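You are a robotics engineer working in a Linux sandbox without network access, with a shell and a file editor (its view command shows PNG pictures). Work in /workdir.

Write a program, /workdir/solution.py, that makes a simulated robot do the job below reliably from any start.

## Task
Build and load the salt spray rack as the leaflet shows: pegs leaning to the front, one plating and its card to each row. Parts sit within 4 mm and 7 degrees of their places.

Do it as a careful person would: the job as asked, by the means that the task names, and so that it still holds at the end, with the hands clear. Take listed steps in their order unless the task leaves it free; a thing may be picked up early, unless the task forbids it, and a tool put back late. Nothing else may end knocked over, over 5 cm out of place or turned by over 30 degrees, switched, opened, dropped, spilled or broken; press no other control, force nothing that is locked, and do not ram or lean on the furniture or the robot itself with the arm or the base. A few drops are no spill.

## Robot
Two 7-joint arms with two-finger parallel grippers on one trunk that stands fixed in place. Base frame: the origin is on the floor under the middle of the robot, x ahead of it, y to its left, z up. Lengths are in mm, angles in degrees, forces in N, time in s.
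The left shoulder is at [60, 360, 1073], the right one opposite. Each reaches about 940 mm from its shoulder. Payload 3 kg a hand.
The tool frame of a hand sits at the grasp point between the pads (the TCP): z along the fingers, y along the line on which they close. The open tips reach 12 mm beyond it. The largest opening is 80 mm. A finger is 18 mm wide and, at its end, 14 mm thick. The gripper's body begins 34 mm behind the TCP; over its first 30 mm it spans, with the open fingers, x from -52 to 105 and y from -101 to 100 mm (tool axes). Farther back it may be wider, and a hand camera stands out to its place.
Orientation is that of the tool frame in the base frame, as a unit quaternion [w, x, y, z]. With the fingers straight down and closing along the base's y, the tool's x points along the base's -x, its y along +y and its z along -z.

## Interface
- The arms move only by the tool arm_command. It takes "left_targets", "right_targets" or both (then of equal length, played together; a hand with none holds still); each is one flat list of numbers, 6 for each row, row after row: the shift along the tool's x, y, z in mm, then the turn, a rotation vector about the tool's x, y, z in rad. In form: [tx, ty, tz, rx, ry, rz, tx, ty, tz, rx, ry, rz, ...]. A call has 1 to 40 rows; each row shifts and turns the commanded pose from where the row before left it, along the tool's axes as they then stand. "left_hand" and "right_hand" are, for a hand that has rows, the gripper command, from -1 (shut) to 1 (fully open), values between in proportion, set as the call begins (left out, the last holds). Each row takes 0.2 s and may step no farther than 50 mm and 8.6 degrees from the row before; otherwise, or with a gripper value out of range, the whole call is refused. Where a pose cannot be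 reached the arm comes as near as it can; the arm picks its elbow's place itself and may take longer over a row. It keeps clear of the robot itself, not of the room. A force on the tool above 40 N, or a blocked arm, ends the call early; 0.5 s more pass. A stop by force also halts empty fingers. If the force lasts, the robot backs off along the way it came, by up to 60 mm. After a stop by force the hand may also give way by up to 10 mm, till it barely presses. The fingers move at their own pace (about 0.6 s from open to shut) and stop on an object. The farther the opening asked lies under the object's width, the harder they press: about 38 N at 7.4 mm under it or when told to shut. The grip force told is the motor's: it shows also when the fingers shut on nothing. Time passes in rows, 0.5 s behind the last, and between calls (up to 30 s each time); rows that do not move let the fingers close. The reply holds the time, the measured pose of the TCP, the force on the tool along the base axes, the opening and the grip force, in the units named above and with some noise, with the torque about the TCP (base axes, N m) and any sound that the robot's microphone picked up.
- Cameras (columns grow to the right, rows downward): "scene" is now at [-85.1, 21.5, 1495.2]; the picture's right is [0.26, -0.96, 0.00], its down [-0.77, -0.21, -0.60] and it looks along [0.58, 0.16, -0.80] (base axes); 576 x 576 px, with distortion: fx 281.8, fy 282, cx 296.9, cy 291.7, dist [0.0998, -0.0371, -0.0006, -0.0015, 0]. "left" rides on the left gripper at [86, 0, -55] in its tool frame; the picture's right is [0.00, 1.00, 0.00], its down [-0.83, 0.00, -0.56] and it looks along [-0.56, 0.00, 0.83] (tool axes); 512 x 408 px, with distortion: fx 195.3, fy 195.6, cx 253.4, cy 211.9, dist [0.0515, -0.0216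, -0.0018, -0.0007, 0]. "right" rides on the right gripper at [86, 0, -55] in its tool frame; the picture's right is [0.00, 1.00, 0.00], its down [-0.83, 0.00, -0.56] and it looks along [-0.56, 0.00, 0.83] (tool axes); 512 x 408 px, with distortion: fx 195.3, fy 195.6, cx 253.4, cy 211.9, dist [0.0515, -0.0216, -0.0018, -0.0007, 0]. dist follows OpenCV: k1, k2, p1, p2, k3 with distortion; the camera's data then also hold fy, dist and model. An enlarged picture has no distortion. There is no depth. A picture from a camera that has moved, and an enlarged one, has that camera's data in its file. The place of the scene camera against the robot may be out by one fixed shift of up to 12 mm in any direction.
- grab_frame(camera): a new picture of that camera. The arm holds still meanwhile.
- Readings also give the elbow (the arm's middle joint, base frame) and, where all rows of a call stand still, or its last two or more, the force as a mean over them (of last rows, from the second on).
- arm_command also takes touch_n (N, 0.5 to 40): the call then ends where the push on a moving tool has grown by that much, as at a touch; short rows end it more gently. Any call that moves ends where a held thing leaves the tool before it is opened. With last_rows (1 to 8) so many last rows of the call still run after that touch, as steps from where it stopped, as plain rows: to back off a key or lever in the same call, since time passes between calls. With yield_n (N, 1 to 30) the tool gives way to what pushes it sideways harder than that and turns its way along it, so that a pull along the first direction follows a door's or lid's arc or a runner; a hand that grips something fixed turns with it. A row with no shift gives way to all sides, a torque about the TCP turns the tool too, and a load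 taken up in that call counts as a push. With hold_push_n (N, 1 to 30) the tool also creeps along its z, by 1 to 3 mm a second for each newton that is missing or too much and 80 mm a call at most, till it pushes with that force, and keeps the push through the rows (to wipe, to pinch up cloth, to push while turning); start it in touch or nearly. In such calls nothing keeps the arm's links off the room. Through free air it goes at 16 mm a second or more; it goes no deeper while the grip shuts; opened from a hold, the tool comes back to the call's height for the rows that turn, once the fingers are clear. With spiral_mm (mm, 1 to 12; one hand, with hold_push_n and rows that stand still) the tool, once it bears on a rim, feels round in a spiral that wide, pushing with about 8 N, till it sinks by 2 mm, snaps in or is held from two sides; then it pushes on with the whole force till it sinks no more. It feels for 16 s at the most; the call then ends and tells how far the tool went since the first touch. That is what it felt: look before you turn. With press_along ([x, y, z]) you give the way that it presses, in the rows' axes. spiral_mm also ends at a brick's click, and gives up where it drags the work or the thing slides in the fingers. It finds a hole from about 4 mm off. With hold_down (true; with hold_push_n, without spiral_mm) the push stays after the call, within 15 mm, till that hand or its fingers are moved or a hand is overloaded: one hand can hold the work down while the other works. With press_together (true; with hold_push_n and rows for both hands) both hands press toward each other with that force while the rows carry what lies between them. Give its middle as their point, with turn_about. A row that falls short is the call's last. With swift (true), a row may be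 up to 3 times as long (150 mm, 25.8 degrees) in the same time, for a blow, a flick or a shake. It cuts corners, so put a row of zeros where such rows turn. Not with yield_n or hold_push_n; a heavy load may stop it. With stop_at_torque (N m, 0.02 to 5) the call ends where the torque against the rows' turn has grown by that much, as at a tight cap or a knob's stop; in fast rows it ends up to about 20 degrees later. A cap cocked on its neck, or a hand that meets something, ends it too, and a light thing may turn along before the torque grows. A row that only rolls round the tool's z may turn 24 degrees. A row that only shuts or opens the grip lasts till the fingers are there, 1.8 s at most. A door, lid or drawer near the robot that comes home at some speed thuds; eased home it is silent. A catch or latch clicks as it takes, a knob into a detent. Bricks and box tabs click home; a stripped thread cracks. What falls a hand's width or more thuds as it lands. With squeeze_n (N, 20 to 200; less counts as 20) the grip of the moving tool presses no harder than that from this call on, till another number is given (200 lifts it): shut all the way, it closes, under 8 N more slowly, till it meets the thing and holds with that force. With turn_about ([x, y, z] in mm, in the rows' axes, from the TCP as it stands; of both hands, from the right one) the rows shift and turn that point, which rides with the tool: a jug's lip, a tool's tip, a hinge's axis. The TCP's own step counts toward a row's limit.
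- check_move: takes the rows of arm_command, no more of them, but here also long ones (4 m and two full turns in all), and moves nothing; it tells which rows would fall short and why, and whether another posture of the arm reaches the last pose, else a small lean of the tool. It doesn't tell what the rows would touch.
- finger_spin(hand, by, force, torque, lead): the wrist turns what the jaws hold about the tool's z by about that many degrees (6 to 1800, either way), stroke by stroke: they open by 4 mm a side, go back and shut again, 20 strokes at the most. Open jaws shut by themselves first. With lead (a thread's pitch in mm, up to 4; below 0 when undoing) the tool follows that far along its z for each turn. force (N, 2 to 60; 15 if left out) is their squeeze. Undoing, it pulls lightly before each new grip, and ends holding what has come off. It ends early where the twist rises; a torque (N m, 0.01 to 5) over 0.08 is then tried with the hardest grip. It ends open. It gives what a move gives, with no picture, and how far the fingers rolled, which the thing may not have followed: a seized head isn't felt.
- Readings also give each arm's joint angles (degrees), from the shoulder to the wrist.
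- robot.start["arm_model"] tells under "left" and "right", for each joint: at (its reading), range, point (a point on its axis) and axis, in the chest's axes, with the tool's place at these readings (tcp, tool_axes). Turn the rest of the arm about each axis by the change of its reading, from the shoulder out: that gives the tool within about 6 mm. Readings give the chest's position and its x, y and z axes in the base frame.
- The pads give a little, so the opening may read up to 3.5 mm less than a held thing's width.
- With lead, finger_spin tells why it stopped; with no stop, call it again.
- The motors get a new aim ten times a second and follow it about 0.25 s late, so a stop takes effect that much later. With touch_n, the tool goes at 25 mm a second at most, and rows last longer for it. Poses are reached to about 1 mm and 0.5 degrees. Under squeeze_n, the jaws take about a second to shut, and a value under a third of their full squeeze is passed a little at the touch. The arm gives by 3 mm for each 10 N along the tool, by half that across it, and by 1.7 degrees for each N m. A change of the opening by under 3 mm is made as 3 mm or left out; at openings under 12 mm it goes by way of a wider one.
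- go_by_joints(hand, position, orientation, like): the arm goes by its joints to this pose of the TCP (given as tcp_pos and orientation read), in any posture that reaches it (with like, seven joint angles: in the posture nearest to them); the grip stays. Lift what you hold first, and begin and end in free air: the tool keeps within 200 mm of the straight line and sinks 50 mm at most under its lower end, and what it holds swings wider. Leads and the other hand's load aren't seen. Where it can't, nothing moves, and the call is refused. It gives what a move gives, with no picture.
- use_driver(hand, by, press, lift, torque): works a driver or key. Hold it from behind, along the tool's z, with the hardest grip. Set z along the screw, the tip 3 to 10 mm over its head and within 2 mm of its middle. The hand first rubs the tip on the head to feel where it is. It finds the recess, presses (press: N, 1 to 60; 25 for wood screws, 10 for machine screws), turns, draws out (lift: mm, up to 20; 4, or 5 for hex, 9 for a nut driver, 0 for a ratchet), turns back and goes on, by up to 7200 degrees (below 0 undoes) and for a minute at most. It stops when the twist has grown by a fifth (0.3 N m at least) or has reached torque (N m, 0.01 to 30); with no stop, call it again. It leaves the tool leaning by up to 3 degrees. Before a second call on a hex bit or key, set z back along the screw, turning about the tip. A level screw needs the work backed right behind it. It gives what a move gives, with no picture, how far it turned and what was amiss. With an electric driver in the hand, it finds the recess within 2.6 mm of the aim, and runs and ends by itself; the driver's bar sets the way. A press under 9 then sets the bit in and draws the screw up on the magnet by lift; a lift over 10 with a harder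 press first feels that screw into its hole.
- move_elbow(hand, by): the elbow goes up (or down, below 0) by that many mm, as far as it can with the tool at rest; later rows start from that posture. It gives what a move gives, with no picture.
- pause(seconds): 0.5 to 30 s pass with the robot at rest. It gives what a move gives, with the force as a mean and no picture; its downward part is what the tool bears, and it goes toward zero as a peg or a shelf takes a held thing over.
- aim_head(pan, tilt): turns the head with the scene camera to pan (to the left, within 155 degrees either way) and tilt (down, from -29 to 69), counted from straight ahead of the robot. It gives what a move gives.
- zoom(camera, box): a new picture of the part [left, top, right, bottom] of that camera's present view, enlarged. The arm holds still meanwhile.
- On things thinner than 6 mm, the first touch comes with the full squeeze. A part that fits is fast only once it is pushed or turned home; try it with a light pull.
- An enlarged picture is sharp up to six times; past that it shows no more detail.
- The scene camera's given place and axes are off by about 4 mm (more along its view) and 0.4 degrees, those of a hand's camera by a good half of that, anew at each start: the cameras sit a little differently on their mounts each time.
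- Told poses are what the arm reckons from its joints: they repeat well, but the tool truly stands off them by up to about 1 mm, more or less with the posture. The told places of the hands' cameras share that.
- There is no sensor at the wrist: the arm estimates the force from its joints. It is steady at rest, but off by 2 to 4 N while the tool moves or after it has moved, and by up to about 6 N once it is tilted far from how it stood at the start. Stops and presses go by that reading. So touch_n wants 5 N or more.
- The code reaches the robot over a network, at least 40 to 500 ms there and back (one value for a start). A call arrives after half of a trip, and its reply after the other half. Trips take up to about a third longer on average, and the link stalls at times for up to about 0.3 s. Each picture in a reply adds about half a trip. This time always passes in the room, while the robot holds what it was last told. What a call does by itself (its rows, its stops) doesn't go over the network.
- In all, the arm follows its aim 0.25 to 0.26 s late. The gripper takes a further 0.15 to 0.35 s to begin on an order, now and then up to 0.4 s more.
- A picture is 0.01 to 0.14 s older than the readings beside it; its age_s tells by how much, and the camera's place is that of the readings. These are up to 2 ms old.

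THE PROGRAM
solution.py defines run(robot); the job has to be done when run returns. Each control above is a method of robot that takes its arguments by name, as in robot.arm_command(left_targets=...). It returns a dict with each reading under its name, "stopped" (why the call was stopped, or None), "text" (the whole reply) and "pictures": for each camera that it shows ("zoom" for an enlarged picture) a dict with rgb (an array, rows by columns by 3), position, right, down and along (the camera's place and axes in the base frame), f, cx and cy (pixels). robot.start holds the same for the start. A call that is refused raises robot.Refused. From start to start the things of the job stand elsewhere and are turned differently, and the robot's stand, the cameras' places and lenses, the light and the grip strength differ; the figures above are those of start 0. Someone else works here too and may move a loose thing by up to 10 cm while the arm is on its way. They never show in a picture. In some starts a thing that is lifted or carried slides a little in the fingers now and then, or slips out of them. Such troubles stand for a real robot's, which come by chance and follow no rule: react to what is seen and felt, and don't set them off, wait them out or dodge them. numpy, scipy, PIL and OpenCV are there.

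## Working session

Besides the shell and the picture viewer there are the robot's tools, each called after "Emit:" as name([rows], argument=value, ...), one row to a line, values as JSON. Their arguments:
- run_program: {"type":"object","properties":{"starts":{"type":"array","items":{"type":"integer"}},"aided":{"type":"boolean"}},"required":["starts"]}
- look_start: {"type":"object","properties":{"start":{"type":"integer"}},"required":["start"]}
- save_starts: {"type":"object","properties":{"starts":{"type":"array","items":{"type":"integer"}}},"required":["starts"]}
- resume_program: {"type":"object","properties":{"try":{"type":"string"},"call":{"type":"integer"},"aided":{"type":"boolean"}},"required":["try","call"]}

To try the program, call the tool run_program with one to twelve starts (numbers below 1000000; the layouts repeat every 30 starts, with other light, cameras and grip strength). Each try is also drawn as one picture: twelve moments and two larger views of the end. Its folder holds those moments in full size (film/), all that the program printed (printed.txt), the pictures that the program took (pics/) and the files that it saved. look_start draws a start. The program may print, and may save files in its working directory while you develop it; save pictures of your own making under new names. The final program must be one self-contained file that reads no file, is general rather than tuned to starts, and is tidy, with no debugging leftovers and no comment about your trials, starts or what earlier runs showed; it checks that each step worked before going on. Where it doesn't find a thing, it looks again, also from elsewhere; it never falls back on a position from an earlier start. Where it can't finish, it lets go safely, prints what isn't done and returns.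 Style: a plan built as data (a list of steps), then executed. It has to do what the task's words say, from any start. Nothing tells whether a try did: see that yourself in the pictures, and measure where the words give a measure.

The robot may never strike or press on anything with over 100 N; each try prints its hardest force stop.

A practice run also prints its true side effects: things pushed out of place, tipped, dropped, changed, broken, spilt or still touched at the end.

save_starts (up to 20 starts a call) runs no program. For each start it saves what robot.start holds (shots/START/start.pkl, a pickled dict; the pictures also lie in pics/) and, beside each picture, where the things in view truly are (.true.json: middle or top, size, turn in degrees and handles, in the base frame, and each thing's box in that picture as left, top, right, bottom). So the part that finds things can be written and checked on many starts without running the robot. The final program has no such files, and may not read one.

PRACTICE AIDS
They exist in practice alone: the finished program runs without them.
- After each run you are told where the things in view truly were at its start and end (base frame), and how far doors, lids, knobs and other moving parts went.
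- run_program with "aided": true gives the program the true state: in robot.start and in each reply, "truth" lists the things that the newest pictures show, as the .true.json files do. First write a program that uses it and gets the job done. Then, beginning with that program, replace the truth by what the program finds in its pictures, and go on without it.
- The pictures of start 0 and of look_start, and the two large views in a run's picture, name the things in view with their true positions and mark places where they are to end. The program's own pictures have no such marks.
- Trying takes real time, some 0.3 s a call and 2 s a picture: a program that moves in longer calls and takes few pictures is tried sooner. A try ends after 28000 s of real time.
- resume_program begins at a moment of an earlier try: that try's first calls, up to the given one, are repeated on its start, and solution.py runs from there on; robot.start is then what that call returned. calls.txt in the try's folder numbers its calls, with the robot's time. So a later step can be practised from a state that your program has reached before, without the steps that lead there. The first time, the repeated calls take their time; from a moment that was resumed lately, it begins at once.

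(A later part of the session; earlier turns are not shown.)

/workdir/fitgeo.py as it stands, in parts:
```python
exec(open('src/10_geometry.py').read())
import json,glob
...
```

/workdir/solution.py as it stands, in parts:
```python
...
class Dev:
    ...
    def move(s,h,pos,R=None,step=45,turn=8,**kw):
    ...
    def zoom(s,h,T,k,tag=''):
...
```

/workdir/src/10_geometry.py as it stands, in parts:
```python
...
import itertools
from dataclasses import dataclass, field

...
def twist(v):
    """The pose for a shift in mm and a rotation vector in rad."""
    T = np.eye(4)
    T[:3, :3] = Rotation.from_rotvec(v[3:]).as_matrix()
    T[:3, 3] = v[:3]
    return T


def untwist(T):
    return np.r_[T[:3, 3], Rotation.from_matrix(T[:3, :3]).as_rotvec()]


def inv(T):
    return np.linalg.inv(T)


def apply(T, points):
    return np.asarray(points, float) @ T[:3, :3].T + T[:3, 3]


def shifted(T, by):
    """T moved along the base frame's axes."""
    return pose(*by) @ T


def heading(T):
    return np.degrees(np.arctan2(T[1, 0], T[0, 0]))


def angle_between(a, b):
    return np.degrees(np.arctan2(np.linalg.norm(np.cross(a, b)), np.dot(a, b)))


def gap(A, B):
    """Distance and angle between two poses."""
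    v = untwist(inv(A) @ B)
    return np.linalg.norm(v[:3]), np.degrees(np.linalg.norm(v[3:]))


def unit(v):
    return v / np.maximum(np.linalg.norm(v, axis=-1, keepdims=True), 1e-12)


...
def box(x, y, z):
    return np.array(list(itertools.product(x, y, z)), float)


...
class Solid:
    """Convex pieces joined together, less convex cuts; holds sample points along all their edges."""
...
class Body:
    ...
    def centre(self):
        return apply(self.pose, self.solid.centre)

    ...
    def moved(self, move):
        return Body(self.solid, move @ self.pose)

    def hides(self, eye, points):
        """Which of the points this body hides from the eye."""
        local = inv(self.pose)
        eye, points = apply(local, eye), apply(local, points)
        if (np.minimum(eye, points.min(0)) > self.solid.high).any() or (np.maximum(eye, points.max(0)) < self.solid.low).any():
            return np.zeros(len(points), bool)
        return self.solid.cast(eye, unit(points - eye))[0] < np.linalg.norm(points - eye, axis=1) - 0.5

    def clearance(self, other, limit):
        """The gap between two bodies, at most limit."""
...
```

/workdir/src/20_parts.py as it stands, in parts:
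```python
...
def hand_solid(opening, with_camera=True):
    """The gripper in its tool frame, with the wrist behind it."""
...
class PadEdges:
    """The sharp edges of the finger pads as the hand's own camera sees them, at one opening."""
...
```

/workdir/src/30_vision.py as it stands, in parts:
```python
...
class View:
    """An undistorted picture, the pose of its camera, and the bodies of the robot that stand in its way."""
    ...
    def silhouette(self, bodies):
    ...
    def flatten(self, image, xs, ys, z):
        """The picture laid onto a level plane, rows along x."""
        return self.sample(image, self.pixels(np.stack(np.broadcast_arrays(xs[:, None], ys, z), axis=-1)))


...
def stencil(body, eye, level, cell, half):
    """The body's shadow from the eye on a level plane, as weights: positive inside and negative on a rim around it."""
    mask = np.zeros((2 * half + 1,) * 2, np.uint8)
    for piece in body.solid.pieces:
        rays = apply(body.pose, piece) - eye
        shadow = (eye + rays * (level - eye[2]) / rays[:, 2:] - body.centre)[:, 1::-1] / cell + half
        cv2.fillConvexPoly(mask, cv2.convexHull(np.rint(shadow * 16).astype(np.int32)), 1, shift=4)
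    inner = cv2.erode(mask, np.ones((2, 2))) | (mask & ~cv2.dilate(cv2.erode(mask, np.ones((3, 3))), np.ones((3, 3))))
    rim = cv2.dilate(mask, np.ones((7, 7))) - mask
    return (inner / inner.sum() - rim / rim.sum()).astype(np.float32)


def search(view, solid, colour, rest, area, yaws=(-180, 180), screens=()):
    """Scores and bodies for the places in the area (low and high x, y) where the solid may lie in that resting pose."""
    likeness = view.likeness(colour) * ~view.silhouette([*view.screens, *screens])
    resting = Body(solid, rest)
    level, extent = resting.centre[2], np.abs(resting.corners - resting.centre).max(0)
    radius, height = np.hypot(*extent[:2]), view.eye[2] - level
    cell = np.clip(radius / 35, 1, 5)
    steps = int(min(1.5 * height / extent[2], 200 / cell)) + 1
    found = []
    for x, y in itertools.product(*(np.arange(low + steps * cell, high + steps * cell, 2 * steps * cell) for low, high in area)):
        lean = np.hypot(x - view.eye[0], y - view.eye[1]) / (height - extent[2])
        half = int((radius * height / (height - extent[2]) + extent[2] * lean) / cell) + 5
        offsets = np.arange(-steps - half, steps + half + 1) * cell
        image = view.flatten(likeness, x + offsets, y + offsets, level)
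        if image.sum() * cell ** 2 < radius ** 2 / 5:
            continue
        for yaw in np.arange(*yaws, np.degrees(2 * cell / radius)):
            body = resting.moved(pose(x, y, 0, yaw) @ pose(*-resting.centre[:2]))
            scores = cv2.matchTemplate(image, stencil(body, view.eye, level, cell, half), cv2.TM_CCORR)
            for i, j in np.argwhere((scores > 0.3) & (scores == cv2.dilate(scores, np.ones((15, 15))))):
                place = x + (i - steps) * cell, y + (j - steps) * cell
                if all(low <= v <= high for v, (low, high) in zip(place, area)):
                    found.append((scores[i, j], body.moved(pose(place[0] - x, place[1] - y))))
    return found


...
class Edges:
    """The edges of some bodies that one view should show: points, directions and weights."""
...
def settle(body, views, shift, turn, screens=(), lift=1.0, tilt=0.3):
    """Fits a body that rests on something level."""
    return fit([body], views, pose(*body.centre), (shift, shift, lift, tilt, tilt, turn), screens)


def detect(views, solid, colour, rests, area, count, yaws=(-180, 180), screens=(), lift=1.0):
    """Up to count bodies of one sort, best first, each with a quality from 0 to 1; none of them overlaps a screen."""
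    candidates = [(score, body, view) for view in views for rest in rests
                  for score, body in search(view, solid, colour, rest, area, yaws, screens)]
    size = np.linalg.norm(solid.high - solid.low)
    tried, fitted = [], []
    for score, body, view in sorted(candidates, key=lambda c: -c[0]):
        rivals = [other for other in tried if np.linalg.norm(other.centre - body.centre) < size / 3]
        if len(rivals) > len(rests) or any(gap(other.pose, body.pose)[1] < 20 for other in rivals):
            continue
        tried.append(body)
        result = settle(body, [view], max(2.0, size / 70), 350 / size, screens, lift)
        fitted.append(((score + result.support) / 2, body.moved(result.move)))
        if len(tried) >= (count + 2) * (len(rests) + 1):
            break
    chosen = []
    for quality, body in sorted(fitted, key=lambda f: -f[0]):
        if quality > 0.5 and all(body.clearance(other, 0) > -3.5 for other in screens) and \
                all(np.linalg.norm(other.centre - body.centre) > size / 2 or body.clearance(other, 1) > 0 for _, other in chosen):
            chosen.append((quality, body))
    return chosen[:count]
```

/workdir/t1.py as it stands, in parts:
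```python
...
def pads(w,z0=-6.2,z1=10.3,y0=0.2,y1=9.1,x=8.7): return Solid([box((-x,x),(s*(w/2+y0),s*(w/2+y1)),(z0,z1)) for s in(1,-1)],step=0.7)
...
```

```bash
cd /workdir && python3 - <<'E'
s=open('src/30_vision.py').read()
s=s.replace('''    inner = cv2.erode(mask, np.ones((2, 2))) | (mask & ~cv2.dilate(cv2.erode(mask, np.ones((3, 3))), np.ones((3, 3))))
    rim = cv2.dilate(mask, np.ones((7, 7))) - mask
    return (inner / inner.sum() - rim / rim.sum()).astype(np.float32)''','''    rim = cv2.dilate(mask, np.ones((7, 7))) - mask
    return (mask / mask.sum() - rim / rim.sum()).astype(np.float32)''')
s=s.replace('''        rivals = [other for other in tried if np.linalg.norm(other.centre - body.centre) < size / 3]
''','''        rivals = [other for other in tried if other.surrounds(body.centre, 6)]
''')
s=s.replace('''def search(view, solid, colour, rest, area, yaws=(-180, 180), screens=()):
    """Scores and bodies for the places in the area (low and high x, y) where the solid may lie in that resting pose."""
    likeness = view.likeness(colour) * ~view.silhouette([*view.screens, *screens])
''','''def search(view, likeness, solid, rest, area, yaws):
    """Scores and bodies for the places in the area (low and high x, y) where the solid may lie in that resting pose."""
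''')
a=s.index('def detect(')
s=s[:a]+'''def detect(views, solid, colour, rests, area, count, yaws=(-180, 180), known=(), lift=1.0):
    """Up to count bodies of one sort that are none of the known ones, best first, each with a quality from 0 to 1."""
    candidates = []
    for view in views:
        likeness = view.likeness(colour) * ~view.silhouette([*view.screens, *(b for b in known if b.solid is LEAFLET)])
        candidates += [(score, body, view) for rest in rests for score, body in search(view, likeness, solid, rest, area, yaws)]
    size = np.linalg.norm(solid.high - solid.low)
    tried, fitted = [], []
    for score, body, view in sorted(candidates, key=lambda c: -c[0]):
        rivals = [other for other in tried if other.surrounds(body.centre, 6)]
        if len(rivals) > len(rests) or any(gap(other.pose, body.pose)[1] < 20 for other in rivals) or \\
                any(other.solid is solid and other.surrounds(body.centre, 2) for other in known):
            continue
        tried.append(body)
        result = settle(body, [view], max(2.5, size / 70), 350 / size, known, lift)
        fitted.append(((score + result.support) / 2, body.moved(result.move)))
        if len(tried) >= (count + 2) * (len(rests) + 1):
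            break
    chosen = []
    for quality, body in sorted(fitted, key=lambda f: -f[0]):
        if all(body.clearance(other, 0) > -4 for other in known) and all(body.clearance(other, 1) > 0 for _, other in chosen):
            chosen.append((quality, body))
    return chosen[:count]
'''
open('src/30_vision.py','w').write(s)
s=open('src/10_geometry.py').read()
s=s.replace('''    def hides(self''','''    def surrounds(self, point, margin):
        local = apply(inv(self.pose), point)
        return (local > self.solid.low - margin).all() and (local < self.solid.high + margin).all()

    def hides(self''')
s=s.replace('''def shifted(T, by):
    """T moved along the base frame's axes."""
    return pose(*by) @ T


''','')
s=s.replace("import dataclass, field","import dataclass")
open('src/10_geometry.py','w').write(s)
E
cat > src/25_plan.py <<'E'


# ---------------------------------------------------------------- how parts are handled, and the plan

DOWN = pose(pitch=180)


@dataclass(eq=False)
class Grasp:
    """The tool's pose in the part's frame, the part's width there, how far under it the fingers close, and a cost."""
    pose: np.ndarray
    width: float
    pinch: float
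    cost: float


def grasps(points, yaws, pitches, width, pinch=9.0, cost=0.0):
    return [Grasp(pose(*point, yaw) @ DOWN @ pose(pitch=pitch), width, pinch, cost + rank + abs(pitch) / 15)
            for rank, point in enumerate(points) for yaw in yaws for pitch in pitches]


@dataclass(eq=False)
class Kind:
    """A sort of part: its ways to be gripped, the turns that leave it the same, how it is laid out and how deep it goes home."""
    solid: Solid
    grasps: list
    symmetries: list
    laid_out: np.ndarray
    yaws: tuple
    depth: float


ENDS = Kind(END, grasps([(0, 15, 53), (0, 33, 70)], (90, -90), (0, 15, -15, 30, -30), 18),
            [pose()], pose(z=BENCH), (-180, 180), 12)
BARS = Kind(BAR, grasps([(10, 0, 14), (19, 0, 14), (-19, 0, 14)], (0, 180), (0,), 24)
            + grasps([(19, 0, 16), (-19, 0, 16)], (0, 180), (15, -15), 24, cost=1),
            [pose()], pose(z=BENCH), (-180, 180), 12)
NUTS = Kind(NUT, grasps([(0, 0, 27)], range(0, 360, 60), (0, 15, -15, 30, -30), 17),
            [pose(yaw=yaw) for yaw in range(0, 360, 60)], pose(z=BENCH + 3), (0, 60), 20)
CARDS = Kind(CARD, grasps([(0, 0, 41), (0, 0, 38)], (90, -90), (0, 15, -15, 30, -30, 45, 60), 24, pinch=3.5),
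             [pose()], pose(z=BENCH + 5), (-180, 0), 14)


@dataclass(eq=False)
class Step:
    """Puts a part at its seat in the frame of the first of the rack's parts that guide it."""
    name: str
    kind: Kind
    colour: str
    guides: tuple
    seat: np.ndarray


ROWS = (("back", "black", "green"), ("middle", "gold", "red"), ("front", "silver", "blue"))
PLAN = [
    *(Step(f"{side} end", ENDS, "white", ("base",), pose(x, 0, SLOT_FLOOR)) for side, x in (("right", SLOT_X), ("left", -SLOT_X))),
    *(Step(f"{row} bar", BARS, "white", ("base", "left end", "right end"), pose(0, y, SLOT_FLOOR + top - NOTCH_DEPTH))
      for row, (y, top) in STEPS.items()),
    *(Step(f"{plating} nut {n}", NUTS, plating, (f"{row} bar",), peg) for row, plating, _ in ROWS for n, peg in enumerate(PEGS, 1)),
    *(Step(f"{colour} card", CARDS, colour, (f"{row} bar",), CARD_SLOT) for row, _, colour in ROWS),
]
E
cat > src/40_arm.py <<'E'


# ---------------------------------------------------------------- the robot

class Setback(Exception):
    """Something did not go as planned; the step is taken up again."""


def camera_pose(picture):
    T = pose(*picture["position"])
    T[:3, :3] = Rotation.from_matrix(np.array([picture["right"], picture["down"], picture["along"]], float).T).as_matrix()
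    return T


class Camera:
    """Takes enlarged pictures, which have no distortion."""

    def __init__(self, robot, name):
        self.robot, self.name, self.data = robot, name, robot.start["pictures"][name]
        self.white = np.array([120.0, 126.0, 129.0])

    def view(self, own_pose, points, screens=()):
        """A view that takes in all the points, as far as the camera's field allows."""
        data = self.data
        local = apply(inv(own_pose), points)
        rays = local[:, :2] / np.maximum(local[:, 2:], 0.4 * np.linalg.norm(local, axis=1, keepdims=True))
        r2 = np.minimum((rays ** 2).sum(1, keepdims=True), 2)
        size = np.array(data["rgb"].shape[1::-1], float)
        pixels = [data["cx"], data["cy"]] + data["f"] * rays * (1 + data["dist"][0] * r2 + data["dist"][1] * r2 ** 2)
        low, high = np.clip(pixels.min(0), 0, size), np.clip(pixels.max(0), 0, size)
        half = size / 2 * np.clip(((high - low) / size).max(), 1 / 5, 1)
        middle = np.clip((low + high) / 2, half, size - half)
        reply = self.robot.zoom(camera=self.name, box=[float(v) for v in (*(middle - half), *(middle + half))])
        return View(reply["pictures"]["zoom"], own_pose, self.white, screens)


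class Arm:
    """One arm with its gripper, its camera and the part that it holds."""
    OPEN = 80.0

    def __init__(self, robot, side):
        self.robot, self.side, self.reading = robot, side, robot.start
        self.sign = 1 if side == "left" else -1
        self.shoulder = np.array([60.0, 360.0 * self.sign, 1073.0])
        self.parking = pose(330, 700 * self.sign, 1130, 40 * self.sign) @ DOWN
        self.camera = Camera(robot, side)
        self.mount = inv(self.pose) @ camera_pose(self.camera.data)
        self.part = self.grasp = self.hold = None

    @property
    def pose(self):
        w, x, y, z = self.reading[self.side + "_orientation"]
        T = pose(*self.reading[self.side + "_tcp_pos"])
        T[:3, :3] = Rotation.from_quat([x, y, z, w]).as_matrix()
        return T

    @property
    def opening(self):
        return float(self.reading[self.side + "_width"])

    @property
    def held(self):
        return Body(self.part.solid, self.pose @ self.hold)

    def bodies(self, tool, opening=None):
        """The hand at that pose, and what it holds."""
        hand = Body(hand_solid(round(self.opening if opening is None else opening)), tool)
        return [hand, Body(self.part.solid, tool @ self.hold)] if self.part else [hand]

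    def spin_and_tilt(self, tool):
        """The tool's turn about the vertical, counted within the wrist's range, and its tilt from straight down."""
        axis = np.cross([0, 0, -1], tool[:3, 2])
        tilt = unit(axis) * np.radians(angle_between([0, 0, -1], tool[:3, 2]))
        spin = heading(twist(np.r_[0, 0, 0, -tilt]) @ tool @ DOWN)
        return spin - 360 * round((spin - self.easiest_spin(tool)) / 360), tilt

    def easiest_spin(self, tool):
        x, y, _ = apply(tool, (0, 0, -207)) - self.shoulder
        return np.degrees(np.arctan2(y, x)) - 45 * self.sign

    def strain(self, tool):
        """A cost that is 0 well inside the arm's range and about 20 at its limits."""
        flange = apply(tool, (0, 0, -207)) - self.shoulder
        stretch = np.linalg.norm(flange - 88 * unit(flange - (flange @ tool[:3, 2]) * tool[:3, 2]))
        twisted = abs(self.spin_and_tilt(tool)[0] - self.easiest_spin(tool))
        return 20 * (max(0, (stretch - 630) / 80) ** 3 + max(0, (290 - stretch) / 120) ** 2 + max(0, (twisted - 110) / 50) ** 2)

    def between(self, start, end, step=40.0, turn=8.0):
        """Poses along a straight line from just after start to end, turning the way that the wrist can."""
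        (spin0, tilt0), (spin1, tilt1) = self.spin_and_tilt(start), self.spin_and_tilt(end)
        if gap(start, end)[1] < 12:
            spin1 -= 360 * round((spin1 - spin0) / 360)
        angle = np.hypot(spin1 - spin0, np.degrees(np.linalg.norm(tilt1 - tilt0))) * 1.1
        count = int(max(gap(start, end)[0] / step, angle / turn)) + 1
        first, last = np.r_[start[:3, 3], tilt0, spin0], np.r_[end[:3, 3], tilt1, spin1]
        return [twist(v[:6]) @ pose(yaw=v[6]) @ DOWN for v in np.linspace(first, last, count + 1)[1:]]

    def through(self, stations, **steps):
        return [T for a, b in zip([self.pose, *stations], stations) for T in self.between(a, b, **steps)]

    def rows(self, start, poses):
        return {self.side + "_targets": [float(v) for a, b in zip([start, *poses], poses) for v in untwist(inv(a) @ b)]}

    def can_reach(self, stations):
        reply = self.robot.check_move(**self.rows(self.pose, self.through(stations, step=300, turn=45)))
        return not any("would fall short" in key for key in reply)

    def follow(self, poses, opening=None, **options):
        """Moves through the poses; tells whether something stopped the arm on the way."""
        if opening is not None:
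            options[self.side + "_hand"] = float(np.clip(opening / 40 - 1, -1, 1))
        start = self.pose
        for first in range(0, len(poses), 40):
            chunk = poses[first:first + 40]
            self.reading = self.robot.arm_command(**self.rows(start, chunk), **options)
            if self.part and self.opening < self.grasp.width - min(4.0, 0.75 * self.grasp.pinch):
                self.part = None
                raise Setback("the part slipped out of the fingers")
            if self.reading["stopped"]:
                return True
            start = chunk[-1]
        return False

    def go(self, stations, opening=None):
        """A move through free air."""
        for _ in range(2):
            if self.follow([*self.through(stations), stations[-1]], opening):
                raise Setback(self.reading["stopped"])
            if max(gap(self.pose, stations[-1])) < 4:
                return
            stations = stations[-1:]
        raise Setback(f"the {self.side} arm fell short")

    def feel(self, stations, step=5.0, force=10.0):
        """A slow move that ends at a touch; tells whether there was one."""
        return self.follow(self.through(stations, step=step, turn=2.5), touch_n=force)

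    def grip(self, opening):
        self.follow([self.pose], opening)

    def look(self, points):
        return self.camera.view(self.pose @ self.mount, points, [Body(hand_solid(round(self.opening), False), self.pose)])

    def calibrate(self):
        """Finds where the camera truly sits from the edges of the hand's own pads."""
        self.grip(PadEdges.opening)
        view = self.camera.view(self.mount, box((-12, 12), (-32, 32), (-10, 14)))
        result = fit([Body(PadEdges(), np.eye(4))], [view], self.mount, (2.5, 2.5, 2.5, 0.05, 0.05, 0.3))
        if result.support > 0.7:
            self.mount = inv(result.move) @ self.mount
        return result.support > 0.7
E
cat > src/50_bench.py <<'E'


# ---------------------------------------------------------------- what is where

@dataclass(eq=False)
class Part(Body):
    kind: Kind
    colour: str


def around(centre, radius):
    return tuple((c - radius, c + radius) for c in centre[:2])


def padded(bodies, margin):
    """Corners of boxes round the bodies, with a margin."""
    return np.vstack([apply(b.pose, box(*zip(b.solid.low - margin, b.solid.high + margin))) for b in bodies])


def level(move, about):
    """The part of a small move that keeps things flat on the bench, as it acts at a point."""
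    x, y, _ = apply(move, about)
    return pose(x, y, 0, heading(move)) @ pose(*-about[:2])


class Bench:
    """The things on the bench as last seen, and the moves of the arms among them."""
    SURE, LIKELY = 0.68, 0.5

    def __init__(self, robot):
        self.arms = [Arm(robot, "left"), Arm(robot, "right")]
        self.scene = Camera(robot, "scene")
        self.scene_pose = camera_pose(self.scene.data)
        self.area = ((150, 900), (-550, 850))
        self.fixtures = {"top": Body(Solid([box((100, 1500), (-1500, 1500), (-60, 0))], step=500), pose(z=BENCH))}
        self.rack, self.loose = {}, []

    def things(self, *but):
        return [b for b in [*self.fixtures.values(), *self.rack.values(), *self.loose] if b not in but]

    def room(self, bodies, limit, but=()):
        return min(body.clearance(thing, limit) for body in bodies for thing in self.things(*but))

    # -- moving

    def travel(self, arm, target, opening=None):
        """Takes the arm to the target by the simplest way that keeps clear of everything."""
        start = arm.pose
        wide = max(arm.opening, opening or 0)
        wanted = min(25, *(self.room(arm.bodies(T, wide), 25) - 1 for T in (start, target)))
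        top = max(start[2, 3], target[2, 3])
        routes = [[target]] + [[pose(-back, 0, top + rise - T[2, 3]) @ T for T in (start, target)] + [target]
                               for rise, back in ((0, 0), (50, 0), (20, 70), (120, 0), (80, 140), (260, 30))]

        def cost(route):
            poses = arm.through(route)
            return max(arm.strain(T) for T in poses) / 4 + 3 * max(0, wanted - min(self.room(arm.bodies(T, wide), 25) for T in poses))
        bearable = max(arm.strain(start), arm.strain(target)) / 4 + 1.5
        costs = []
        for route in routes:
            costs.append(cost(route))
            if costs[-1] <= bearable:
                break
        arm.go(routes[np.argmin(costs)], opening)

    def park(self, *arms):
        for arm in arms:
            if gap(arm.pose, arm.parking)[0] > 10:
                self.travel(arm, arm.parking)

    def call_on(self, arm):
        self.park(*(other for other in self.arms if other is not arm))

    def overlook(self, point, radius, arms):
        """Brings a hand's camera over the point and returns a view of that much around it."""
        def cost(arm, tool, slant):
            return arm.strain(tool) + slant / 8 + gap(arm.pose, tool)[1] / 90 + gap(arm.pose, tool)[0] / 400
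        distance = 150 + 1.2 * radius
        options = []
        for arm, yaw, pitch, slant in itertools.product(arms, range(-180, 180, 45), (0, 15), (15, 30, 45)):
            turned = pose(yaw=yaw) @ DOWN @ pose(pitch=pitch)
            eye = point - distance * apply(pose(yaw=yaw, pitch=-slant), (0, 0, -1))
            tool = pose(*eye - apply(turned, arm.mount[:3, 3])) @ turned
            if slant + pitch <= 45:
                options.append((cost(arm, tool, slant), arm, tool))
        for _, arm, tool in sorted(options, key=lambda o: o[0]):
            if self.room(arm.bodies(tool, Arm.OPEN), 40) >= 40:
                self.call_on(arm)
                self.travel(arm, tool, None if arm.part else Arm.OPEN)
                view = arm.look(box(*around(point, radius), (BENCH, BENCH + 60)))
                view.screens += arm.bodies(arm.pose)[1:]
                return view
        raise Setback("there is no room to look from above")

    # -- looking

    def scene_view(self, area, height=80):
        return self.scene.view(self.scene_pose, box(*area, (BENCH, BENCH + height)))

    def scene_views(self):
        """The bench in overlapping strips, with the arms out of the way."""
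        self.park(*self.arms)
        depth, (right, left) = self.area
        return [self.scene_view((depth, (y, y + 560))) for y in np.linspace(right, left - 560, 4)]

    def find_base(self, view, area, lift=1.0):
        found = detect([view], BASE, "grey", [pose(z=BENCH)], area, 1, (-135, -45), lift=lift)
        return found[0][1] if found and found[0][0] > self.LIKELY else None

    def survey(self):
        """Calibrates the cameras and finds the bench, the base and what stands behind it."""
        for arm in self.arms:
            self.back_away(arm)
            arm.go([arm.parking], PadEdges.opening)
        overview = self.scene_view(self.area, 300)
        base = self.find_base(overview, self.area, lift=6)
        if base is None:
            raise Setback("the base is not in sight")
        close = self.scene.view(self.scene_pose, padded([base], 30))
        base = base.moved(fit([base], [close], base.pose, (4, 4, 4, 0.3, 0.3, 0.5)).move)
        self.scene.white = overview.white = np.median(close.rgb[close.silhouette([base])], axis=0)
        seen = base.pose
        self.rack["base"] = base = Body(BASE, pose(*seen[:2, 3], BENCH, heading(seen)))
        self.correct_scene(base.pose @ inv(seen), overview)
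        for arm in self.arms[::-1]:
            calibrated = arm.calibrate()
            view = self.overlook(base.centre, 150, [arm])
            arm.camera.white = view.white = np.median(view.rgb[view.silhouette([base]) & ~view.silhouette(view.screens)], axis=0)
            if not (calibrated or arm.calibrate()):
                raise Setback(f"the {arm.side} camera does not show the fingers")
        self.rack["base"] = self.find_base(view, around(base.centre, 130))
        if self.rack["base"] is None:
            raise Setback("the base is not where the head camera showed it")
        self.rack["base"].pose = pose(*self.rack["base"].pose[:2, 3], BENCH, heading(self.rack["base"].pose))
        if gap(base.pose, self.rack["base"].pose)[0] < 30:
            self.correct_scene(self.rack["base"].pose @ inv(base.pose), overview)

    def back_away(self, arm):
        x, y, z = arm.pose[:3, 3]
        arm.go([pose(min(0, 470 - x), 0, max(0, 1110 - z)) @ arm.pose])

    def correct_scene(self, move, overview):
        """Shifts the head camera's pose, and finds the bench's edges, the wall and the leaflet with it."""
        self.scene_pose = overview.pose = move @ self.scene_pose
        overview.eye = overview.pose[:3, 3]
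        xs, ys = np.arange(100, 1000, 3.0), np.arange(-600, 900, 3.0)
        green = overview.flatten(overview.likeness("bench"), xs, ys, BENCH) > 0.5
        self.area = tuple(axis[np.flatnonzero(counts > 0.2 * counts.max())[[0, -1]]] for axis, counts in ((xs, green.sum(1)), (ys, green.sum(0))))
        back = self.area[0][1]
        self.fixtures["wall"] = Body(Solid([box((5, 300), (-1500, 1500), (0, 2000))], step=500), pose(back))
        behind = ((back - 130, back), around(self.rack["base"].centre, 250)[1])
        for quality, body in detect([overview], LEAFLET, "paper", [pose(z=BENCH)], behind, 1, (-105, -75)):
            if quality > self.LIKELY:
                self.fixtures["leaflet"] = body

    def missing(self, kind, colour):
        wanted = sum(step.kind is kind and step.colour == colour and step.name not in self.rack for step in PLAN)
        return wanted - sum(part.kind is kind and part.colour == colour for part in self.loose)

    def gather(self, views, kind, colour, area, least):
        """Adds the parts of one sort that the views show; returns the doubtful ones."""
        doubtful = []
        if self.missing(kind, colour) > 0:
            for quality, body in detect(views, kind.solid, colour, [kind.laid_out], area, self.missing(kind, colour),
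                                        kind.yaws, self.things(self.fixtures["top"])):
                (self.loose if quality > least else doubtful).append(Part(body.solid, body.pose, kind, colour))
        return doubtful

    def take_stock(self):
        """Finds all parts that are not yet in the rack: with the head camera, then with the hands' cameras."""
        views = self.scene_views()
        self.loose = []
        self.fixtures.pop("stand", None)
        for quality, body in detect(views, STAND, "wood", [pose(z=BENCH)], self.area, 1, (-180, 0)):
            if quality > self.LIKELY:
                self.fixtures["stand"] = body
        sorts = list(dict.fromkeys((step.kind, step.colour) for step in PLAN))
        doubtful = [part for sort in sorts for part in self.gather(views, *sort, self.area, self.SURE if sort[0] in (ENDS, BARS) else self.LIKELY)]
        depth, (right, left) = self.area
        spots = [part.centre for part in doubtful] + [np.array([np.mean(depth), y, BENCH]) for y in np.linspace(left - 200, right + 200, 4)]
        for spot in spots:
            if any(self.missing(*sort) > 0 for sort in sorts):
                view = self.overlook(spot, 220, self.arms)
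                for sort in sorts:
                    self.gather([view], *sort, around(spot, 220), self.SURE)
E
cat > src/60_job.py <<'E'


# ---------------------------------------------------------------- the job

class Job:
    APPROACH, HOVER = 65.0, 8.0
    ATTEMPTS = 6

    def __init__(self, robot):
        self.bench = Bench(robot)

    def goal(self, step):
        return self.bench.rack[step.guides[0]].pose @ step.seat

    @staticmethod
    def open_to(grasp, gaps=3.5):
        return grasp.width + 2 * gaps

    def choose(self, step):
        """The part, arm, grasp and turn at the seat that leave the most room and reach."""
        bench, goal = self.bench, self.goal(step)
        options = []
        for part in [p for p in bench.loose if p.kind is step.kind and p.colour == step.colour]:
            for arm, grasp, symmetry in itertools.product(bench.arms, step.kind.grasps, step.kind.symmetries):
                take, put = part.pose @ grasp.pose, goal @ symmetry @ grasp.pose
                cost = grasp.cost + arm.strain(take) + arm.strain(put) + gap(take, put)[0] / 150 + gap(arm.pose, take)[0] / 300 \
                    + abs(arm.spin_and_tilt(take)[0] - arm.spin_and_tilt(put)[0]) / 90 + abs(arm.spin_and_tilt(arm.pose)[0] - arm.spin_and_tilt(take)[0]) / 180
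                options.append((cost, part, arm, grasp, symmetry, take, put))

        known = {}

        def cramp(tool, width, part=None):
            key = tool.round(2).tobytes()
            if key not in known:
                hand = [Body(hand_solid(round(width + 7)), tool)]
                room = min(bench.room(hand, 12, but=[part, bench.fixtures["top"]]), 4 * bench.fixtures["top"].clearance(hand[0], 3) + 4)
                if part:
                    room = min(room, 4 * part.clearance(hand[0], 3))
                known[key] = ((12 - room) / 4) ** 2 + 10 * max(0, 1 - room)
            return known[key]
        ranked = []
        for cost, part, arm, grasp, symmetry, take, put in sorted(options, key=lambda o: o[0]):
            if len(ranked) >= 8 and cost > ranked[7][0]:
                break
            ranked.append((cost + cramp(take, grasp.width, part) + cramp(put, grasp.width), part, arm, grasp, symmetry, take, put))
            ranked.sort(key=lambda o: o[0])
        for cost, part, arm, grasp, symmetry, take, put in ranked[:8]:
            bench.call_on(arm)
            above, staged = pose(z=self.APPROACH) @ take, pose(z=self.APPROACH) @ put
            if cost < 80 and arm.can_reach([above, take, above, staged, put]):
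                return part, arm, grasp, symmetry
        raise Setback("no grasp has room and reach")

    def sight(self, arm, part, shift, turn):
        """Looks at a part that lies loose and corrects its pose; tells whether it is there."""
        others = self.bench.things(part)
        view = arm.look(padded([part], 2 * shift + 4))
        result = settle(part, [view], shift, turn, others, lift=min(1.5, shift / 2))
        seen = part.moved(result.move)
        if result.support < 0.5:
            return False
        part.pose = seen.pose
        return True

    def take(self, arm, part, grasp):
        bench = self.bench
        size = np.linalg.norm(part.solid.high - part.solid.low)
        bench.travel(arm, pose(z=self.APPROACH) @ part.pose @ grasp.pose, self.open_to(grasp))
        if not self.sight(arm, part, 3.0, 300 / size):
            raise Setback("the part is not where it was seen")
        tool = part.pose @ grasp.pose
        if arm.feel([pose(z=self.APPROACH - 15) @ tool, tool]):
            raise Setback("the hand touched something on its way down")
        if not self.sight(arm, part, 1.0, 60 / size):
            raise Setback("the part is not between the fingers")
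        offset = untwist(inv(part.pose @ grasp.pose) @ arm.pose)
        if np.abs(offset[:3]).max() > 1.5:
            arm.feel([part.pose @ grasp.pose])
            offset = untwist(inv(part.pose @ grasp.pose) @ arm.pose)
        arm.grip(grasp.width - grasp.pinch)
        if not -2.5 < arm.opening - grasp.width < 1.2:
            raise Setback("the fingers did not close on the part")
        bench.loose.remove(part)
        arm.part, arm.grasp, arm.hold = part, grasp, inv(grasp.pose @ twist(offset * [1, 0, 1, 0, 1, 0]))
        arm.go([pose(z=self.APPROACH) @ arm.pose])

    def aim(self, arm, step, symmetry, shift):
        """Looks at the held part and at its seat together; returns the seat as the hand's camera shows it."""
        bench = self.bench
        guides = [bench.rack[name] for name in step.guides]
        goal = self.goal(step) @ symmetry
        target = Body(step.kind.solid, goal)
        view = arm.look(np.r_[padded([arm.held], 6), padded([target], 45)])
        result = fit([arm.held], [view], arm.pose, (2.5, 0.2, 2.5, 0.3, 3.0, 0.3), bench.things())
        if result.support < 0.45:
            raise Setback("the part does not lie in the fingers as it did")
        arm.hold = inv(arm.pose) @ result.move @ arm.held.pose
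        result = fit(guides, [view], pose(*goal[:3, 3]), (shift, shift, 1.0, 0.2, 0.2, shift / 3), [*bench.things(*guides), arm.held])
        if result.support < 0.4:
            raise Setback("the rack is not where it was seen")
        for body in bench.rack.values():
            body.pose = level(result.move, goal[:3, 3]) @ body.pose
        return result.move @ goal

    def insert(self, arm, step, symmetry):
        bench, hover = self.bench, step.kind.depth + self.HOVER

        def over(seat, height):
            return seat @ pose(z=height) @ inv(arm.hold)
        bench.travel(arm, over(self.goal(step) @ symmetry, hover + 45))
        seat = self.aim(arm, step, symmetry, 2.0)
        if arm.feel([over(seat, hover + 30), over(seat, hover)]):
            raise Setback("the part touched something over its seat")
        for _ in range(3):
            seat = self.aim(arm, step, symmetry, 0.8)
            arm.feel([over(seat, hover - 4), over(seat, -1.0)], step=2.5, force=12)
            if (inv(seat) @ arm.held.pose)[2, 3] < 2.0:
                break
            arm.feel([over(seat, hover)], force=25)
        else:
            raise Setback("the part does not go home")
        part, part.pose = arm.part, seat
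        arm.part = None
        arm.grip(self.open_to(arm.grasp, 3.0))
        bench.rack[step.name] = part
        arm.go([pose(*seat[:3, 2] * 50) @ arm.pose])

    def inspect(self, arm, step):
        """How far the part of that step is from its place, in mm and degrees, by a fresh look."""
        bench, part = self.bench, self.bench.rack[step.name]
        guides = [bench.rack[name] for name in step.guides]
        view = arm.look(padded([part], 40))
        rack = fit(guides, [view], pose(*part.centre), (1, 1, 1, 0.2, 0.2, 0.3), bench.things(*guides))
        size = np.linalg.norm(part.solid.high - part.solid.low)
        seen = part.moved(rack.move)
        own = fit([seen], [view], pose(*seen.centre), (1.2, 1.2, 1.2, *[80 / size] * 3), bench.things(part))
        if min(rack.support, own.support) < 0.4:
            return np.inf, np.inf
        part.pose = inv(rack.move) @ own.move @ seen.pose
        places = [Body(part.solid, self.goal(step) @ symmetry) for symmetry in step.kind.symmetries]
        return min((round(np.linalg.norm(p.centre - part.centre), 3), gap(p.pose, part.pose)[1]) for p in places)

    def carry_out(self, step):
        part, arm, grasp, symmetry = self.choose(step)
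        self.take(arm, part, grasp)
        self.insert(arm, step, symmetry)
        off, turned = self.inspect(arm, step)
        print(f"{step.name}: {off:.1f} mm and {turned:.1f} degrees from its place")

    def run(self):
        self.bench.survey()
        self.bench.take_stock()
        for step in PLAN:
            self.carry_out(step)
        self.bench.park(*self.bench.arms)


def run(robot):
    Job(robot).run()
E
cat > dev_hooks.py <<'E'


# ======== dev hooks
import time as _t, inspect as _i, json as _j, traceback as _tb
np.set_printoptions(precision=1, suppress=True, linewidth=200)
_T0=_t.time(); _N=[0]; _LOG=[]
def _e(T): return np.r_[T[:3,3],Rotation.from_matrix(T[:3,:3]).as_euler('ZYX',degrees=True)]
def _u(T): v=untwist(T); return np.r_[v[:3],np.degrees(v[3:])]
_NAMES={id(BASE):'base',id(END):'end',id(BAR):'bar',id(NUT):'nut',id(CARD):'card',id(STAND):'stand',id(LEAFLET):'leaflet'}
_f=open('log.txt','w')
def _p(*a): print(*a,file=_f,flush=True)
_print=print
def print(*a,**k):
    _print(*a,**k)
    if 'file' not in k: _print('>>>',*a,file=_f,flush=True)
_fit=fit
def fit(bodies,views,frame,spread,screens=()):
    r=_fit(bodies,views,frame,spread,screens)
    st=[s.function for s in _i.stack(0)[1:4]]
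    if 'detect' in st: return r
    _N[0]+=1; v=views[-1]
    _p(f'  fit#{_N[0]}',st[1] if st[0]=='settle' else st[0],_NAMES.get(id(bodies[0].solid),'pads'),_u(inv(frame)@r.move@frame),f'sup {r.support:.2f} f {v.focal:.0f}')
    im=np.ascontiguousarray(np.clip(v.rgb[...,::-1]*1.2,0,255).astype(np.uint8))
    try:
        for q in v.pixels(Edges(v,[b.moved(r.move) for b in bodies],screens).points): cv2.circle(im,tuple(np.round(q*16).astype(int)),12,(0,0,255),-1,cv2.LINE_AA,4)
    except Exception: pass
    cv2.imwrite(f'f{_N[0]:03d}.jpg',im,[cv2.IMWRITE_JPEG_QUALITY,80])
    return r
_detect=detect
def detect(views,solid,colour,*a,**k):
    t=_t.time(); r=_detect(views,solid,colour,*a,**k)
    _p('  detect',_NAMES.get(id(solid)),colour,len(views),[f'{q:.2f}{_e(b.pose)}' for q,b in r],f'{_t.time()-t:.1f}s'); return r
_follow=Arm.follow
def follow(self,poses,opening=None,**o):
    try: return _follow(self,poses,opening,**o)
    finally:
        r=self.reading; s=self.side; st=[x.function for x in _i.stack(0)[1:4]]
        _p(f"{r['time']:.0f}s",s[0],'/'.join(st[::-1]),len(poses),self.pose[:3,3],'err',_u(inv(poses[-1])@self.pose),'w',r[s+'_width'],r[s+'_gripper_force'],'F',r[s+'_contact_force'],'q',np.round(r[s+'_joint angles']).astype(int).tolist(),(r['stopped'] or '')[:110],*[f'{k}={r[k]}' for k in r if 'sound' in k or 'hear' in k])
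Arm.follow=follow
_can=Arm.can_reach
def can(self,stations):
    reply=self.robot.check_move(**self.rows(self.pose,self.through(stations,step=300,turn=45)))
    ok=not any("would fall short" in key for key in reply)
    if not ok: _p('  check_move',self.side,reply['text'][:300].replace('\n',' '))
    return ok
Arm.can_reach=can
_run=run
def run(robot):
    try: _run(robot)
    except Exception: _p(_tb.format_exc()); _print(_tb.format_exc()[-300:])
    _print('real %.0f s'%(_t.time()-_T0))
E
cat > build.sh <<'E'
#!/bin/bash
cd /workdir
if [ "$1" = final ]; then cat src/*.py > solution.py; else cat src/*.py dev_hooks.py > solution.py; fi
python3 -m py_compile solution.py && wc -l solution.py
E
chmod +x build.sh; ./build.sh
```

```text
1092 solution.py
```

Emit:
run_program(starts=[0])

```text
start 0: the program ran to its end; ended at 154 s after 65 calls; force stops 0; side effects: none; picture: runs/011_start0/film.png
truly, at the start (base frame, mm): grey rack base middle [446.0, 163.0, 761.0], turned -86.0 degrees; stepped rack end middle [306.0, 242.0, 790.0], turned 5.0 degrees; stepped rack end middle [316.0, 68.0, 790.0], turned 6.0 degrees; peg bar middle [406.0, 355.0, 768.0], turned 1.0 degrees; silver test nut middle [382.0, -81.0, 768.0], turned -95.0 degrees; silver test nut middle [332.0, -77.0, 768.0], turned -95.0 degrees; silver test nut middle [324.0, -172.0, 768.0], turned -95.0 degrees; silver test nut middle [431.0, -85.0, 768.0], turned -95.0 degrees; blue lot card middle [599.0, -219.0, 775.0], turned -72.0 degrees; peg bar middle [471.0, 436.0, 768.0], turned 8.0 degrees; gold test nut middle [423.0, -181.0, 768.0], turned -95.0 degrees; gold test nut middle [374.0, -177.0, 768.0], turned -95.0 degrees; gold test nut middle [477.0, -137.0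, 768.0], turned -95.0 degrees; gold test nut middle [427.0, -133.0, 768.0], turned -95.0 degrees; red lot card middle [568.0, -124.0, 775.0], turned -72.0 degrees; peg bar middle [372.0, 521.0, 768.0], turned 0.0 degrees
truly, at the end (base frame, mm): grey rack base middle [446.0, 163.0, 761.0], turned -86.0 degrees; stepped rack end middle [439.0, 267.0, 800.0], turned -86.0 degrees; stepped rack end middle [453.0, 58.0, 800.0], turned -86.0 degrees; peg bar middle [406.0, 355.0, 768.0], turned 1.0 degrees; silver test nut middle [382.0, -81.0, 768.0], turned -95.0 degrees; silver test nut middle [332.0, -77.0, 768.0], turned -95.0 degrees; silver test nut middle [324.0, -172.0, 768.0], turned -95.0 degrees; silver test nut middle [431.0, -85.0, 768.0], turned -95.0 degrees; blue lot card middle [599.0, -219.0, 775.0], turned -72.0 degrees; peg bar middle [464.0, 425.0, 768.0], turned 7.0 degrees; gold test nut middle [423.0, -181.0, 768.0], turned -95.0 degrees; gold test nut middle [374.0, -177.0, 768.0], turned -95.0 degrees; gold test nut middle [477.0, -137.0, 768.0], turned -95.0 degrees; gold test nut middle [427.0, -133.0, 768.0], turned -95.0 degrees; red lot card middle [568.0, -124.0, 775.0], turned -72.0 degrees; peg bar middle [372.0, 521.0, 768.0], turned 0.0 degrees
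right end: 0.2 mm and 0.3 degrees from its place
left end: 0.4 mm and 0.2 degrees from its place
^^^^^
  File "solution.py", line 1076, in follow
    try: return _follow(self,poses,opening,**o)
                ~~~~~~~^^^^^^^^^^^^^^^^^^^^^^^^
  File "solution.py", line 664, in follow
    raise Setback("the part slipped out of the fingers")
<run_path>.Setback: the part slipped out of the fingers

real 176 s
```

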